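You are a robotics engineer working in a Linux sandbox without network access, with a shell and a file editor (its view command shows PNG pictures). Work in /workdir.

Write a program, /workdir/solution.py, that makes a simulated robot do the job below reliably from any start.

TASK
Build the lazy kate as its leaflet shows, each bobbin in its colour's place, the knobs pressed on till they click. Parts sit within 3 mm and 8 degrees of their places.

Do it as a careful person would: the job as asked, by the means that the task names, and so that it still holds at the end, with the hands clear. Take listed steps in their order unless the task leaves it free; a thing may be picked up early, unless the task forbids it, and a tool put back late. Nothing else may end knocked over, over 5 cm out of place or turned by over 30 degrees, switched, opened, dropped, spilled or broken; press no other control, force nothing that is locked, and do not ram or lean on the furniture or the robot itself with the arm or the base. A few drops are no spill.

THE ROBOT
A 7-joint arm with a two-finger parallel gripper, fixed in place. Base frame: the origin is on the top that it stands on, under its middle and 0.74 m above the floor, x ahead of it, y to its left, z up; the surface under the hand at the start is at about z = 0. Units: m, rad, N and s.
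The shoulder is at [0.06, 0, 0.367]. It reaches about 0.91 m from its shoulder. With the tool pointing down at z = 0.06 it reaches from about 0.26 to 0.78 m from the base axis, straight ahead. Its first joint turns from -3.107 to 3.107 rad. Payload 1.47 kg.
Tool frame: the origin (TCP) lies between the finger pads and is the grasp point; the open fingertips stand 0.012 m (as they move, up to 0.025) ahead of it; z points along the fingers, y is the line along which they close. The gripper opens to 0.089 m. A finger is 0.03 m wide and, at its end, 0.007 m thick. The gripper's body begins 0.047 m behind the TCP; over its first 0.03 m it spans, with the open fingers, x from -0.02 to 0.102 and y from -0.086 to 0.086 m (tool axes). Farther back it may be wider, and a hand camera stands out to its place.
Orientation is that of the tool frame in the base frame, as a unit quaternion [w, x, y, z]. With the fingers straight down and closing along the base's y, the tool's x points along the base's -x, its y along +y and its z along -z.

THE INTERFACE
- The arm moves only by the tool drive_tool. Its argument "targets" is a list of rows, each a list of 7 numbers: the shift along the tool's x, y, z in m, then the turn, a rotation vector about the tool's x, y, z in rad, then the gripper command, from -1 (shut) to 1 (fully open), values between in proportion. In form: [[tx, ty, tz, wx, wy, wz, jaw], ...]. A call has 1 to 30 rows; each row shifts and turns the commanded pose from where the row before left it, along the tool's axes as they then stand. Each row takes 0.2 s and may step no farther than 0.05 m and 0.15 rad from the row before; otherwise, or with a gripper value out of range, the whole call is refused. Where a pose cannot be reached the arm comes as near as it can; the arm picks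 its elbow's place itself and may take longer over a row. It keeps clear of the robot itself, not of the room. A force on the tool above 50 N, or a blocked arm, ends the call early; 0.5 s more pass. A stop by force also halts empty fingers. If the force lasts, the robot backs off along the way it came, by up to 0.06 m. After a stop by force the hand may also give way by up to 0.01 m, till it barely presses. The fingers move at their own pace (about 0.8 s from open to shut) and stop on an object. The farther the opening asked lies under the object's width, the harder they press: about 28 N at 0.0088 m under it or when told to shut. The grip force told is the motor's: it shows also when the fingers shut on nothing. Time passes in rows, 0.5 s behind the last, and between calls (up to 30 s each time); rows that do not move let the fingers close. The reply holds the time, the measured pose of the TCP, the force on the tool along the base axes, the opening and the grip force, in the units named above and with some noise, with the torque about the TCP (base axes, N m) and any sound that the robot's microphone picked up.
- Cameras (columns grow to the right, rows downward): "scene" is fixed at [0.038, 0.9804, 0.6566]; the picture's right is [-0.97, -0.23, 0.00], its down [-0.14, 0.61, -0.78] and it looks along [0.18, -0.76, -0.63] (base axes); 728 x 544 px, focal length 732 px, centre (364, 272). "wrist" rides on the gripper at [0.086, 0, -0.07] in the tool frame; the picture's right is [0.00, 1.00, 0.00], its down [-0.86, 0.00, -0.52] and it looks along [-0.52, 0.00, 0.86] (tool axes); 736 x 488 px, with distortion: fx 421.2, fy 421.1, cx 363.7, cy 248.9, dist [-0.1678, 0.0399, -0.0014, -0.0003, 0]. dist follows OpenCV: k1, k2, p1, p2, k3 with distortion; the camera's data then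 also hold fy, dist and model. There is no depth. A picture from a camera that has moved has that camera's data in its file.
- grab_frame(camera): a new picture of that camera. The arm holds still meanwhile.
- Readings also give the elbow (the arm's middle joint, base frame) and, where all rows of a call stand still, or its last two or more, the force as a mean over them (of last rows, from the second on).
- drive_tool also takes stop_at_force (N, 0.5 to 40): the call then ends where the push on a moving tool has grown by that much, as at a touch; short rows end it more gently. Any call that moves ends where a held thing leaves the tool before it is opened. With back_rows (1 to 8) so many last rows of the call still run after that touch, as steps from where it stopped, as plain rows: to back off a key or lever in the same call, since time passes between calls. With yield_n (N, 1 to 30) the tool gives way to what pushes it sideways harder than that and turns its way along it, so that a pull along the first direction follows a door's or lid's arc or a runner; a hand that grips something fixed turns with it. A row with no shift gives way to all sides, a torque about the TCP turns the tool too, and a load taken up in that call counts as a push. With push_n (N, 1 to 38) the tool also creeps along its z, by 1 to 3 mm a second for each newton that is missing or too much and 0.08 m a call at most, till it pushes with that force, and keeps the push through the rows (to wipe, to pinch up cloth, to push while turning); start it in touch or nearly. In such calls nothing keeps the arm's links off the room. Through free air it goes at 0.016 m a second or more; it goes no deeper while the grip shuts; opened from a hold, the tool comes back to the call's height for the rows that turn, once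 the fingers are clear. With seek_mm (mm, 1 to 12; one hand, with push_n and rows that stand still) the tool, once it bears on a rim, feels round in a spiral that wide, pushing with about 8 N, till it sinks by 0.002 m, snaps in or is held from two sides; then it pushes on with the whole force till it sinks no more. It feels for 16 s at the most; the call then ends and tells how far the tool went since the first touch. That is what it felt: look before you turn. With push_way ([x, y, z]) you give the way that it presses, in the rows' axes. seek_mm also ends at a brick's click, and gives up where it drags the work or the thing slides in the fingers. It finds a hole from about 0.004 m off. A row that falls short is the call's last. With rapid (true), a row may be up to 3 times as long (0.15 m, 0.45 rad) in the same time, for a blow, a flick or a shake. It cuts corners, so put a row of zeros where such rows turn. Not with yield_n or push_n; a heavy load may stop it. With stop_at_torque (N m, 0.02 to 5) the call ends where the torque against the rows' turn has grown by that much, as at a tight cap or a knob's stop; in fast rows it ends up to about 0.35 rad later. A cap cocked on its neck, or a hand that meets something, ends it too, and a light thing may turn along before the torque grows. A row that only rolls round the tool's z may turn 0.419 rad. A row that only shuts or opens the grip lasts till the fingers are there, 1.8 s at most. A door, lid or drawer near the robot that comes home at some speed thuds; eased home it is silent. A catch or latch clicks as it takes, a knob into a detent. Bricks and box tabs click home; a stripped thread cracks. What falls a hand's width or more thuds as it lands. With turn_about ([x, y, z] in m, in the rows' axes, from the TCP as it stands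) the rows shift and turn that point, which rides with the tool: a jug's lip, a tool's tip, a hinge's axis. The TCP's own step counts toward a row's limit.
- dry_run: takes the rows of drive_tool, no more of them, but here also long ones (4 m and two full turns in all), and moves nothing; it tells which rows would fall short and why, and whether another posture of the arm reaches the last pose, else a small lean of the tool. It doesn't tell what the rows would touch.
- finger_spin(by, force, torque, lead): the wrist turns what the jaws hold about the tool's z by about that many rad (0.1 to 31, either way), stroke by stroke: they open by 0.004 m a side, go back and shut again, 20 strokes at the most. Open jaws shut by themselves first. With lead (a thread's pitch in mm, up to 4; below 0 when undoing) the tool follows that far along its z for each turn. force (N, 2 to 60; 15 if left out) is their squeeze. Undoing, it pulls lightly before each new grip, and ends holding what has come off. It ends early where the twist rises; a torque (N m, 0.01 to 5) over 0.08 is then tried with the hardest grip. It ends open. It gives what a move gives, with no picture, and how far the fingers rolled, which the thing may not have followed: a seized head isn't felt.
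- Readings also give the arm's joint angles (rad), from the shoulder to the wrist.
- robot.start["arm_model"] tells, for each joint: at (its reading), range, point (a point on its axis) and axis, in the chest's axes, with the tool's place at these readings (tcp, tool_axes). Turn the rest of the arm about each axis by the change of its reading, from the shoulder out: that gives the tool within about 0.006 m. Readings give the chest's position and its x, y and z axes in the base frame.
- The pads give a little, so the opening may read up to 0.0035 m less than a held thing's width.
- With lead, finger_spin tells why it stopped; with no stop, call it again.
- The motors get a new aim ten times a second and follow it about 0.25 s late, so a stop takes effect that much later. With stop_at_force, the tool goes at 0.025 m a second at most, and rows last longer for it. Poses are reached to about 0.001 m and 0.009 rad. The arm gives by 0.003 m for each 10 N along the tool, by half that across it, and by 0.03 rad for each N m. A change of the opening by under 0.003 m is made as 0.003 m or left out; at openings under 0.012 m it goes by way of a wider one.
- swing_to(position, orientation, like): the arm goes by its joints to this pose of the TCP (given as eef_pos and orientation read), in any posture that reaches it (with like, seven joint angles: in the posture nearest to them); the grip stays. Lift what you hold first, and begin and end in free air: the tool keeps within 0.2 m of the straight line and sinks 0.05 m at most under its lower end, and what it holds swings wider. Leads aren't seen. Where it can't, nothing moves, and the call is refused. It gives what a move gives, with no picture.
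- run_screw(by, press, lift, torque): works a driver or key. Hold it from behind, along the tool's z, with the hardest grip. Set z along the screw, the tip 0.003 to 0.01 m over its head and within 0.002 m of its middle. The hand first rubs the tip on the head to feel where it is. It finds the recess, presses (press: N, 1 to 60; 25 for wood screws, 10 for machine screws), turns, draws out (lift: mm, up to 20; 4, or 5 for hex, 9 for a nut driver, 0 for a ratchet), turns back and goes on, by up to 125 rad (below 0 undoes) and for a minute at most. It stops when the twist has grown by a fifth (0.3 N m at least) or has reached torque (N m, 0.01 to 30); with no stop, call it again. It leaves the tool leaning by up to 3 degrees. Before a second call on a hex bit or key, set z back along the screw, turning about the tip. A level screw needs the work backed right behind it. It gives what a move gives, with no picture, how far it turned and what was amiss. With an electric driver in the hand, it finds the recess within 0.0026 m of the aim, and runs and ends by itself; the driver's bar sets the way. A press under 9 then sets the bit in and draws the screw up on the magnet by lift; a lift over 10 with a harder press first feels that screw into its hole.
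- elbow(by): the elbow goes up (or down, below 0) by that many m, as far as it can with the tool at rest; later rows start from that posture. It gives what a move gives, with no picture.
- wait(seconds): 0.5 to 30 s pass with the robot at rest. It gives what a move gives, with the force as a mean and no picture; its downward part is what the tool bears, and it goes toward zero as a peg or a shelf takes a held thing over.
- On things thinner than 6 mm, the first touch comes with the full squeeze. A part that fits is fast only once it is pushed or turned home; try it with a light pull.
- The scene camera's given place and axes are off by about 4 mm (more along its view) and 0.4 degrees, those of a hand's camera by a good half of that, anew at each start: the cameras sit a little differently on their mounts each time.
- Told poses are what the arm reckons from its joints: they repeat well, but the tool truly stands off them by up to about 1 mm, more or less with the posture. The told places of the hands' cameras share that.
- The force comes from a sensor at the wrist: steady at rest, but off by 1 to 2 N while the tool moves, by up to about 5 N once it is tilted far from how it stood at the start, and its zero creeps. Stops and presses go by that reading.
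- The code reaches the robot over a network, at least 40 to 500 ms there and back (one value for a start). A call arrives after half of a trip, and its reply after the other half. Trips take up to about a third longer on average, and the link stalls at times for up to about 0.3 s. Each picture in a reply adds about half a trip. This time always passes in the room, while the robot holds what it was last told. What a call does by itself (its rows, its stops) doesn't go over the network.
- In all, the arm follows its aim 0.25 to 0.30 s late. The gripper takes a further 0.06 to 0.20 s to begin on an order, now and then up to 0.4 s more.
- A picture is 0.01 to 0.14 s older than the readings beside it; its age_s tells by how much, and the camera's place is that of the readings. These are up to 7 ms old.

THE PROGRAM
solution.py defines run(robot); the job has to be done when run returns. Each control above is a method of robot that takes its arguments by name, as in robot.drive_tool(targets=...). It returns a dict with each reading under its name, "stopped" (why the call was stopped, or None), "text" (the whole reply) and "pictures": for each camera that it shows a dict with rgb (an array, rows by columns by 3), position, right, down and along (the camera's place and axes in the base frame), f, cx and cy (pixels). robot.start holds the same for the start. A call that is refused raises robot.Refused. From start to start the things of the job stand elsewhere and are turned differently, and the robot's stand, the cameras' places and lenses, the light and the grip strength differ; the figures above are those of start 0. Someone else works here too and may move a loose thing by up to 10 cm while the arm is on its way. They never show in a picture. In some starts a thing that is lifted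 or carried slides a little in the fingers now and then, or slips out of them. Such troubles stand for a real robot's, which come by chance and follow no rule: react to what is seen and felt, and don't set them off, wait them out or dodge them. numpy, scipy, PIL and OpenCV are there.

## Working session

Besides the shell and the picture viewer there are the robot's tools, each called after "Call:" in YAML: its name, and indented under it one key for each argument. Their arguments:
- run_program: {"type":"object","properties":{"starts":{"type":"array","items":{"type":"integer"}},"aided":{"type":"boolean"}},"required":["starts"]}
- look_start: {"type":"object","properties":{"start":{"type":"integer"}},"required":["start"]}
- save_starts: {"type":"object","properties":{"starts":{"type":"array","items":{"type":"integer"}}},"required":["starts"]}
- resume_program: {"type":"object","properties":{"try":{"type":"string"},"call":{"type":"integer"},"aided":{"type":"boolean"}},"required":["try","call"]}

Start 0 reads:
time_s: 0.0
eef_pos: [0.269, 0.3569, 0.3104]
orientation: [0.0, 0.0, 1.0, 0.0]
force: [0.0, 0.0, 0.0]
torque: [0.0, 0.0, 0.0]
gripper_width: 0.0889
grip_force: 0.2
joint angles: [0.93, -0.168, 0.105, 2.271, 0.021, 1.038, -2.117]
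elbow: [0.057, 0.005, 0.6651]
chest position: [0.0, -0.0002, 0.3671]
chest axes: [[1.0, 0.0, 0.0], [0.0, 1.0, 0.0], [0.0, 0.0, 1.0]]
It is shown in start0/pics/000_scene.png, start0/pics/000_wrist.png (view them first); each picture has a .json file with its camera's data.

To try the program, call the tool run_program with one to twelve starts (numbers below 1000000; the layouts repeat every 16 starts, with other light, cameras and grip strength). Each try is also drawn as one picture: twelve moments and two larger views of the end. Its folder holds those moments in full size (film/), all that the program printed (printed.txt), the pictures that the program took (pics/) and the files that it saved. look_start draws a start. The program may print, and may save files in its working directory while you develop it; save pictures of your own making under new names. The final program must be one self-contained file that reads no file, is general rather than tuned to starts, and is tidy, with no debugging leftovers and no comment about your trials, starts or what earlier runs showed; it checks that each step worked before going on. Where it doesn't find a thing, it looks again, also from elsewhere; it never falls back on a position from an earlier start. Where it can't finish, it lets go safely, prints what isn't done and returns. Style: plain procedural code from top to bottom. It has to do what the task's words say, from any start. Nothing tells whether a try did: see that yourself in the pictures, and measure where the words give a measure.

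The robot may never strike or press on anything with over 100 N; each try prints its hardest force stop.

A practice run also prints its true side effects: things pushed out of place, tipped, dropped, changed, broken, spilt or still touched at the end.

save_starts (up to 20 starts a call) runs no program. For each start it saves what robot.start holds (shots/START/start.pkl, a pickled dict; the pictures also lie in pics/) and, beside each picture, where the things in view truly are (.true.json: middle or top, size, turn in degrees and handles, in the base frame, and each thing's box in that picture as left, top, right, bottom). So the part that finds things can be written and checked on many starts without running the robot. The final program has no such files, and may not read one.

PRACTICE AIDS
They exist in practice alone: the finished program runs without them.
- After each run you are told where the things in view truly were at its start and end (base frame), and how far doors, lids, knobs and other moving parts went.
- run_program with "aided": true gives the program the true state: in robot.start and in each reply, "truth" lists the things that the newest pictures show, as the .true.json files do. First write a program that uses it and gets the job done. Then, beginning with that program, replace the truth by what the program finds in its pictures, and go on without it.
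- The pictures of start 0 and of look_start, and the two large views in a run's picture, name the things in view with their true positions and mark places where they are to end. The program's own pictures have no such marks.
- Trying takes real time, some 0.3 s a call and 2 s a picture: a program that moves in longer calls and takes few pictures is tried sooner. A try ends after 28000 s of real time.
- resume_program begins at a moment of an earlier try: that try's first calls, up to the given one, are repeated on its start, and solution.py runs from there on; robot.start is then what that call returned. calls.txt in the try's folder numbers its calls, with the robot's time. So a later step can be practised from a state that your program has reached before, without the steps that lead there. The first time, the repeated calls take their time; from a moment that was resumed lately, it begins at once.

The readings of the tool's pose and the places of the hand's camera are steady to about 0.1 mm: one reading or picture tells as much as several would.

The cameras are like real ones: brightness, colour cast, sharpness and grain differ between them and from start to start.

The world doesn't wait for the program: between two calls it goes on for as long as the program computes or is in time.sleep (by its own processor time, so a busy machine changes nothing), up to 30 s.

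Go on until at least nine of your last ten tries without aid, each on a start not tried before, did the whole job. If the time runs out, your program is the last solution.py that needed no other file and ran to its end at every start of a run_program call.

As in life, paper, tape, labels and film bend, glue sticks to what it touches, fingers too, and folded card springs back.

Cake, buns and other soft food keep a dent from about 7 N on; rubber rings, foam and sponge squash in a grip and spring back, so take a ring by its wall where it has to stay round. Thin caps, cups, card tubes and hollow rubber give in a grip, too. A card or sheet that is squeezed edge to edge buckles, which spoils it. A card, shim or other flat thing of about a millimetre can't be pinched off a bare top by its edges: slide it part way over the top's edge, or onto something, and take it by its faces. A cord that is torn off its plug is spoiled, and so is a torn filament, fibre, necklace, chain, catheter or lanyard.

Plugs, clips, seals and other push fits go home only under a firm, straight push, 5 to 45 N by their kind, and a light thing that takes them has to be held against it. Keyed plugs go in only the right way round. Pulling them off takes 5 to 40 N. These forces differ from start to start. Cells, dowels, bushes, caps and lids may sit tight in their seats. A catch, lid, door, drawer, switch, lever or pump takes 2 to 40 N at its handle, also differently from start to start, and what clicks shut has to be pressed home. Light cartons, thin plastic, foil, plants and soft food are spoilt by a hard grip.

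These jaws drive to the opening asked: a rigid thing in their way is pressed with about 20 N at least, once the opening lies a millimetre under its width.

```bash
cd /workdir && ls -laR . | head -50 && cat start0/pics/*.json
```

```text
.:
total 16
drwxr-xr-x  4 agent agent 4096 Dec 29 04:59 .
drwxr-xr-x 22 root  root  4096 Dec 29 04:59 ..
drwxr-xr-x  2 agent agent 4096 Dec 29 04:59 pics
drwxr-xr-x  3 agent agent 4096 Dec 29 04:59 start0

./pics:
total 8
drwxr-xr-x 2 agent agent 4096 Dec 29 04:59 .
drwxr-xr-x 4 agent agent 4096 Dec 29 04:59 ..

./start0:
total 12
drwxr-xr-x 3 agent agent 4096 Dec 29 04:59 .
drwxr-xr-x 4 agent agent 4096 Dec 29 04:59 ..
drwxr-xr-x 2 agent agent 4096 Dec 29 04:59 pics

./start0/pics:
total 1108
drwxr-xr-x 2 agent agent   4096 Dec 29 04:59 .
drwxr-xr-x 3 agent agent   4096 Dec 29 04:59 ..
-rw-r--r-- 1 agent agent    198 Jan  1  1970 000_scene.json
-rw-r--r-- 1 agent agent 642216 Jan  1  1970 000_scene.png
-rw-r--r-- 1 agent agent    277 Jan  1  1970 000_wrist.json
-rw-r--r-- 1 agent agent 472242 Jan  1  1970 000_wrist.png
{"position": [0.038, 0.9804, 0.6566], "right": [-0.9739, -0.2269, 0.0], "down": [-0.1422, 0.6104, -0.7792], "along": [0.1768, -0.7589, -0.6267], "f": 732.0, "cx": 364.0, "cy": 272.0, "age_s": 0.056}{"position": [0.1817, 0.3573, 0.3812], "right": [-0.0011, 1.0, -0.0017], "down": [0.8551, 0.0018, 0.5184], "along": [0.5184, -0.0009, -0.8551], "f": 421.2, "cx": 363.7, "cy": 248.9, "fy": 421.1, "dist": [-0.1678, 0.0399, -0.0014, -0.0003, 0], "model": "radial", "age_s": 0.021}
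```

View /workdir/start0/pics/000_scene.png

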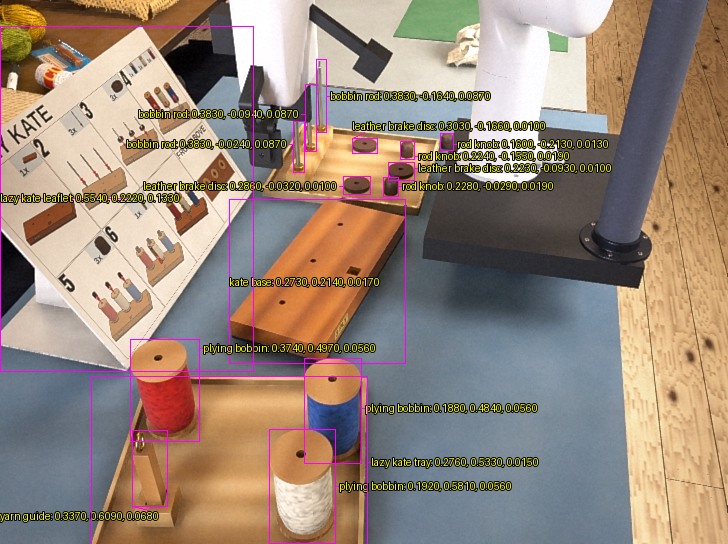

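View /workdir/start0/pics/000_wrist.png

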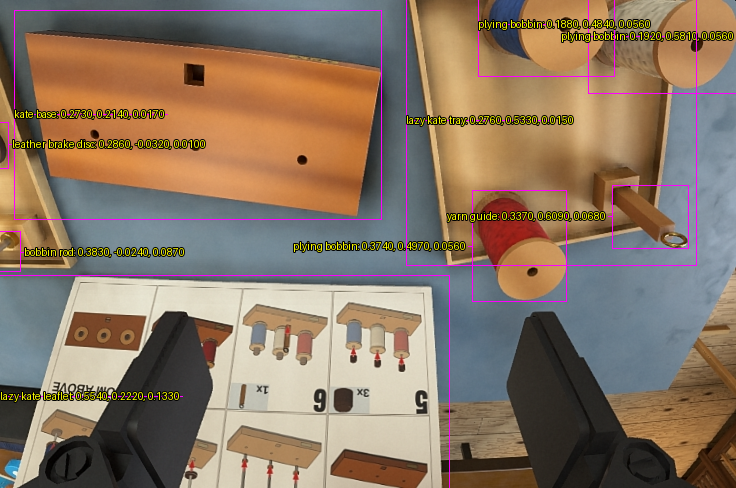

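Call:
save_starts:
  starts: [0,1,2,3,4,5,6,7,8,9,10,11,12,13,14,15]

```text
shots/0: start.pkl, pics/000_scene.true.json, pics/000_wrist.true.json
shots/1: start.pkl, pics/000_scene.true.json, pics/000_wrist.true.json
shots/2: start.pkl, pics/000_scene.true.json, pics/000_wrist.true.json
shots/3: start.pkl, pics/000_scene.true.json, pics/000_wrist.true.json
shots/4: start.pkl, pics/000_scene.true.json, pics/000_wrist.true.json
shots/5: start.pkl, pics/000_scene.true.json, pics/000_wrist.true.json
shots/6: start.pkl, pics/000_scene.true.json, pics/000_wrist.true.json
shots/7: start.pkl, pics/000_scene.true.json, pics/000_wrist.true.json
shots/8: start.pkl, pics/000_scene.true.json, pics/000_wrist.true.json
shots/9: start.pkl, pics/000_scene.true.json, pics/000_wrist.true.json
shots/10: start.pkl, pics/000_scene.true.json, pics/000_wrist.true.json
shots/11: start.pkl, pics/000_scene.true.json, pics/000_wrist.true.json
shots/12: start.pkl, pics/000_scene.true.json, pics/000_wrist.true.json
shots/13: start.pkl, pics/000_scene.true.json, pics/000_wrist.true.json
shots/14: start.pkl, pics/000_scene.true.json, pics/000_wrist.true.json
shots/15: start.pkl, pics/000_scene.true.json, pics/000_wrist.true.json
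```

Call:
look_start:
  start: 1

```text
time_s: 0.0
eef_pos: [0.4724, 0.1321, 0.2869]
orientation: [0.0, 0.0, 1.0, -0.001]
force: [0.0, 0.0, 0.0]
torque: [0.0, 0.0, 0.0]
gripper_width: 0.0889
grip_force: 0.1
joint angles: [1.763, -0.412, -1.349, 2.224, -0.464, 1.063, -2.47]
elbow: [0.131, -0.0951, 0.6401]
chest position: [0.0001, 0.0001, 0.3668]
chest axes: [[1.0, 0.0, 0.0], [0.0, 1.0, 0.0], [0.0, 0.0, 1.0]]
pictures: runs/002_start1/pics/000_scene.png, runs/002_start1/pics/000_wrist.png
```

```bash
cd /workdir && ls shots/0 shots/0/pics && cat shots/0/pics/000_scene.true.json && echo && cat shots/0/pics/000_wrist.true.json && python3 -c "
import pickle
d=pickle.load(open('shots/0/start.pkl','rb'))
for k,v in d.items():
    if k=='pictures':
        for c,p in v.items():
            print(c,{a:(b if a!='rgb' else b.shape) for a,b in p.items()})
    else: print(k,v)
"; nproc; free -g; python3 -c "import cv2,scipy,numpy,sys;print(cv2.__version__,scipy.__version__,numpy.__version__,sys.version)"; pip list 2>/dev/null
```

```text
shots/0:
pics
start.pkl

shots/0/pics:
000_scene.json
000_scene.png
000_scene.true.json
000_wrist.json
000_wrist.png
000_wrist.true.json
{"time_s": 0.0, "things": [{"name": "kate base", "centre": [0.273, 0.214, 0.017], "size": [0.3, 0.13, 0.034], "yaw": -99.0, "tilt": 0, "foot_top_z": [0.0, 0.034], "box": [229, 199, 405, 363]}, {"name": "bobbin rod", "centre": [0.383, -0.024, 0.087], "size": [0.018, 0.018, 0.154], "yaw": -90.0, "tilt": 0, "foot_top_z": [0.01, 0.164], "box": [293, 121, 304, 172]}, {"name": "leather brake disc", "centre": [0.286, -0.032, 0.01], "size": [0.044, 0.044, 0.008], "yaw": 82.0, "tilt": 0, "foot_top_z": [0.006, 0.014], "box": [343, 176, 370, 194]}, {"name": "plying bobbin", "centre": [0.374, 0.497, 0.056], "size": [0.058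, 0.058, 0.1], "yaw": 43.0, "tilt": 0, "foot_top_z": [0.006, 0.106], "box": [130, 339, 199, 441]}, {"name": "bobbin rod", "centre": [0.383, -0.094, 0.087], "size": [0.018, 0.018, 0.154], "yaw": -90.0, "tilt": 0, "foot_top_z": [0.01, 0.164], "box": [305, 84, 316, 151]}, {"name": "leather brake disc", "centre": [0.223, -0.093, 0.01], "size": [0.044, 0.044, 0.008], "yaw": -88.0, "tilt": 0, "foot_top_z": [0.006, 0.014], "box": [388, 162, 414, 180]}, {"name": "plying bobbin", "centre": [0.192, 0.581, 0.056], "size": [0.058, 0.058, 0.1], "yaw": -93.0, "tilt": 0, "foot_top_z": [0.006, 0.106], "box": [269, 429, 335, 543]}, {"name": "bobbin rod", "centre": [0.383, -0.164, 0.087], "size": [0.018, 0.018, 0.154], "yaw": -90.0, "tilt": 0, "foot_top_z": [0.01, 0.164], "box": [316, 59, 326, 132]}, {"name": "leather brake disc", "centre": [0.303, -0.166, 0.01], "size": [0.044, 0.044, 0.008], "yaw": -90.0, "tilt": 0, "foot_top_z": [0.006, 0.014], "box": [352, 138, 377, 153]}, {"name": "plying bobbin", "centre": [0.188, 0.484, 0.056], "size": [0.058, 0.058, 0.1], "yaw": -68.0, "tilt": 0, "foot_top_z": [0.006, 0.106], "box": [304, 358, 361, 463]}, {"name": "yarn guide", "centre": [0.337, 0.609, 0.068], "size": [0.018, 0.016, 0.116], "yaw": -78.0, "tilt": 0, "foot_top_z": [0.01, 0.126], "box": [132, 430, 167, 506]}, {"name": "rod knob", "centre": [0.228, -0.029, 0.019], "size": [0.024, 0.024, 0.025], "yaw": -90.0, "tilt": 0, "foot_top_z": [0.006, 0.031], "box": [383, 177, 398, 196]}, {"name": "rod knob", "centre": [0.224, -0.155, 0.019], "size": [0.024, 0.024, 0.025], "yaw": 70.0, "tilt": 0, "foot_top_z": [0.006, 0.031], "box": [400, 141, 414, 159]}, {"name": "rod knob", "centre": [0.16, -0.213, 0.013], "size": [0.024, 0.024, 0.025], "yaw": -91.0, "tilt": 0, "foot_top_z": [0.0, 0.025], "box":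 [440, 133, 453, 150]}, {"name": "lazy kate tray", "centre": [0.276, 0.533, 0.015], "size": [0.23, 0.26, 0.03], "yaw": -78.0, "tilt": 0, "foot_top_z": [0.0, 0.03], "box": [91, 376, 367, 544]}, {"name": "lazy kate leaflet", "centre": [0.554, 0.222, 0.133], "size": [0.42, 0.193, 0.265], "yaw": -91.0, "tilt": 0, "foot_top_z": [0.0, 0.265], "box": [0, 26, 253, 371]}]}
{"time_s": 0.0, "things": [{"name": "kate base", "centre": [0.273, 0.214, 0.017], "size": [0.3, 0.13, 0.034], "yaw": -99.0, "tilt": 0, "foot_top_z": [0.0, 0.034], "box": [14, 10, 381, 219]}, {"name": "bobbin rod", "centre": [0.383, -0.024, 0.087], "size": [0.018, 0.018, 0.154], "yaw": -90.0, "tilt": 0, "foot_top_z": [0.01, 0.164], "box": [-24, 231, 20, 271]}, {"name": "leather brake disc", "centre": [0.286, -0.032, 0.01], "size": [0.044, 0.044, 0.008], "yaw": 82.0, "tilt": 0, "foot_top_z": [0.006, 0.014], "box": [-22, 122, 8, 168]}, {"name": "plying bobbin", "centre": [0.374, 0.497, 0.056], "size": [0.058, 0.058, 0.1], "yaw": 43.0, "tilt": 0, "foot_top_z": [0.006, 0.106], "box": [472, 190, 566, 301]}, {"name": "bobbin rod", "centre": [0.383, -0.094, 0.087], "size": [0.018, 0.018, 0.154], "yaw": -90.0, "tilt": 0, "foot_top_z": [0.01, 0.164]}, {"name": "leather brake disc", "centre": [0.223, -0.093, 0.01], "size": [0.044, 0.044, 0.008], "yaw": -88.0, "tilt": 0, "foot_top_z": [0.006, 0.014]}, {"name": "plying bobbin", "centre": [0.192, 0.581, 0.056], "size": [0.058, 0.058, 0.1], "yaw": -93.0, "tilt": 0, "foot_top_z": [0.006, 0.106], "box": [588, -15, 741, 93]}, {"name": "bobbin rod", "centre": [0.383, -0.164, 0.087], "size": [0.018, 0.018, 0.154], "yaw": -90.0, "tilt": 0, "foot_top_z": [0.01, 0.164]}, {"name": "leather brake disc", "centre": [0.303, -0.166, 0.01], "size": [0.044, 0.044, 0.008], "yaw": -90.0, "tilt":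 0, "foot_top_z": [0.006, 0.014]}, {"name": "plying bobbin", "centre": [0.188, 0.484, 0.056], "size": [0.058, 0.058, 0.1], "yaw": -68.0, "tilt": 0, "foot_top_z": [0.006, 0.106], "box": [478, -24, 614, 76]}, {"name": "yarn guide", "centre": [0.337, 0.609, 0.068], "size": [0.018, 0.016, 0.116], "yaw": -78.0, "tilt": 0, "foot_top_z": [0.01, 0.126], "box": [612, 185, 688, 248]}, {"name": "rod knob", "centre": [0.228, -0.029, 0.019], "size": [0.024, 0.024, 0.025], "yaw": -90.0, "tilt": 0, "foot_top_z": [0.006, 0.031]}, {"name": "rod knob", "centre": [0.224, -0.155, 0.019], "size": [0.024, 0.024, 0.025], "yaw": 70.0, "tilt": 0, "foot_top_z": [0.006, 0.031]}, {"name": "rod knob", "centre": [0.16, -0.213, 0.013], "size": [0.024, 0.024, 0.025], "yaw": -91.0, "tilt": 0, "foot_top_z": [0.0, 0.025]}, {"name": "lazy kate tray", "centre": [0.276, 0.533, 0.015], "size": [0.23, 0.26, 0.03], "yaw": -78.0, "tilt": 0, "foot_top_z": [0.0, 0.03], "box": [406, -27, 696, 265]}, {"name": "lazy kate leaflet", "centre": [0.554, 0.222, 0.133], "size": [0.42, 0.193, 0.265], "yaw": -91.0, "tilt": 0, "foot_top_z": [0.0, 0.265], "box": [-2, 275, 449, 522]}]}stopped None
text time_s: 0.0
eef_pos: [0.269, 0.3569, 0.3104]
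orientation: [0.0, 0.0, 1.0, 0.0]
force: [0.0, 0.0, 0.0]
torque: [0.0, 0.0, 0.0]
gripper_width: 0.0889
grip_force: 0.2
joint angles: [0.93, -0.168, 0.105, 2.271, 0.021, 1.038, -2.117]
elbow: [0.057, 0.005, 0.6651]
chest position: [0.0, -0.0002, 0.3671]
chest axes: [[1.0, 0.0, 0.0], [0.0, 1.0, 0.0], [0.0, 0.0, 1.0]]
time_s 0.0
eef_pos [0.269, 0.3569, 0.3104]
orientation [0.0, 0.0, 1.0, 0.0]
force [0.0, 0.0, 0.0]
torque [0.0, 0.0, 0.0]
gripper_width 0.0889
grip_force 0.2
joint angles [0.93, -0.168, 0.105, 2.271, 0.021, 1.038, -2.117]
elbow [0.057, 0.005, 0.6651]
chest position [0.0, -0.0002, 0.3671]
chest axes [[1.0, 0.0, 0.0], [0.0, 1.0, 0.0], [0.0, 0.0, 1.0]]
scene {'position': array([0.038 , 0.9804, 0.6566]), 'right': array([-0.9739, -0.2269,  0.    ]), 'down': array([-0.1422,  0.6104, -0.7792]), 'along': array([ 0.1768, -0.7589, -0.6267]), 'f': 732.0, 'cx': 364.0, 'cy': 272.0, 'age_s': 0.056, 'rgb': (544, 728, 3)}
wrist {'position': array([0.1817, 0.3573, 0.3812]), 'right': array([-0.0011,  1.    , -0.0017]), 'down': array([0.8551, 0.0018, 0.5184]), 'along': array([ 0.5184, -0.0009, -0.8551]), 'f': 421.2, 'cx': 363.7, 'cy': 248.9, 'fy': 421.1, 'dist': array([-0.1678,  0.0399, -0.0014, -0.0003,  0.    ]), 'model': 'radial', 'age_s': 0.021, 'rgb': (488, 736, 3)}
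arm_model {'at': [0.93096, -0.1672, 0.10559, 2.27032, 0.02025, 1.03795, -2.11674], 'range': [[-3.05433, 3.05433], [-2.02458, 2.05949], [-3.05433, 3.05433], [-0.05236, 3.15905], [-3.05433, 3.05433], [-1.65806, 3.10669], [-3.05433, 3.05433]], 'point': [[0.06, 0.0, 0.0], [0.06, 0.0, 0.0], [0.0309, -0.0391, 0.289], [0.0572, 0.0055, 0.2976], [0.2295, 0.292, 0.1903], [0.2295, 0.292, 0.1903], [0.2689, 0.3569, 0.0932]], 'axis': [[0.0, 0.0, 1.0], [-0.8022, 0.5971, 0.0], [-0.0993, -0.1335, 0.9861], [-0.8598, 0.5104, -0.0175], [0.4472, 0.7359, -0.5084], [-0.8546, 0.5193, 0.0], [-0.0002, -0.0004, -1.0]], 'slides': [False, False, False, False, False, False, False], 'tcp': [0.2689, 0.3569, -0.0566], 'tool_axes': [[-1.0, 0.0001, 0.0002], [0.0001, 1.0, -0.0004], [-0.0002, -0.0004, -1.0]]}
2
               total        used        free      shared  buff/cache   available
Mem:               3           0           3           0           0           3
Swap:              0           0           0
4.12.0 1.16.1 2.3.5 3.13.15 (main, Aug  5 2026, 12:25:43) [GCC 15.3.0]
```

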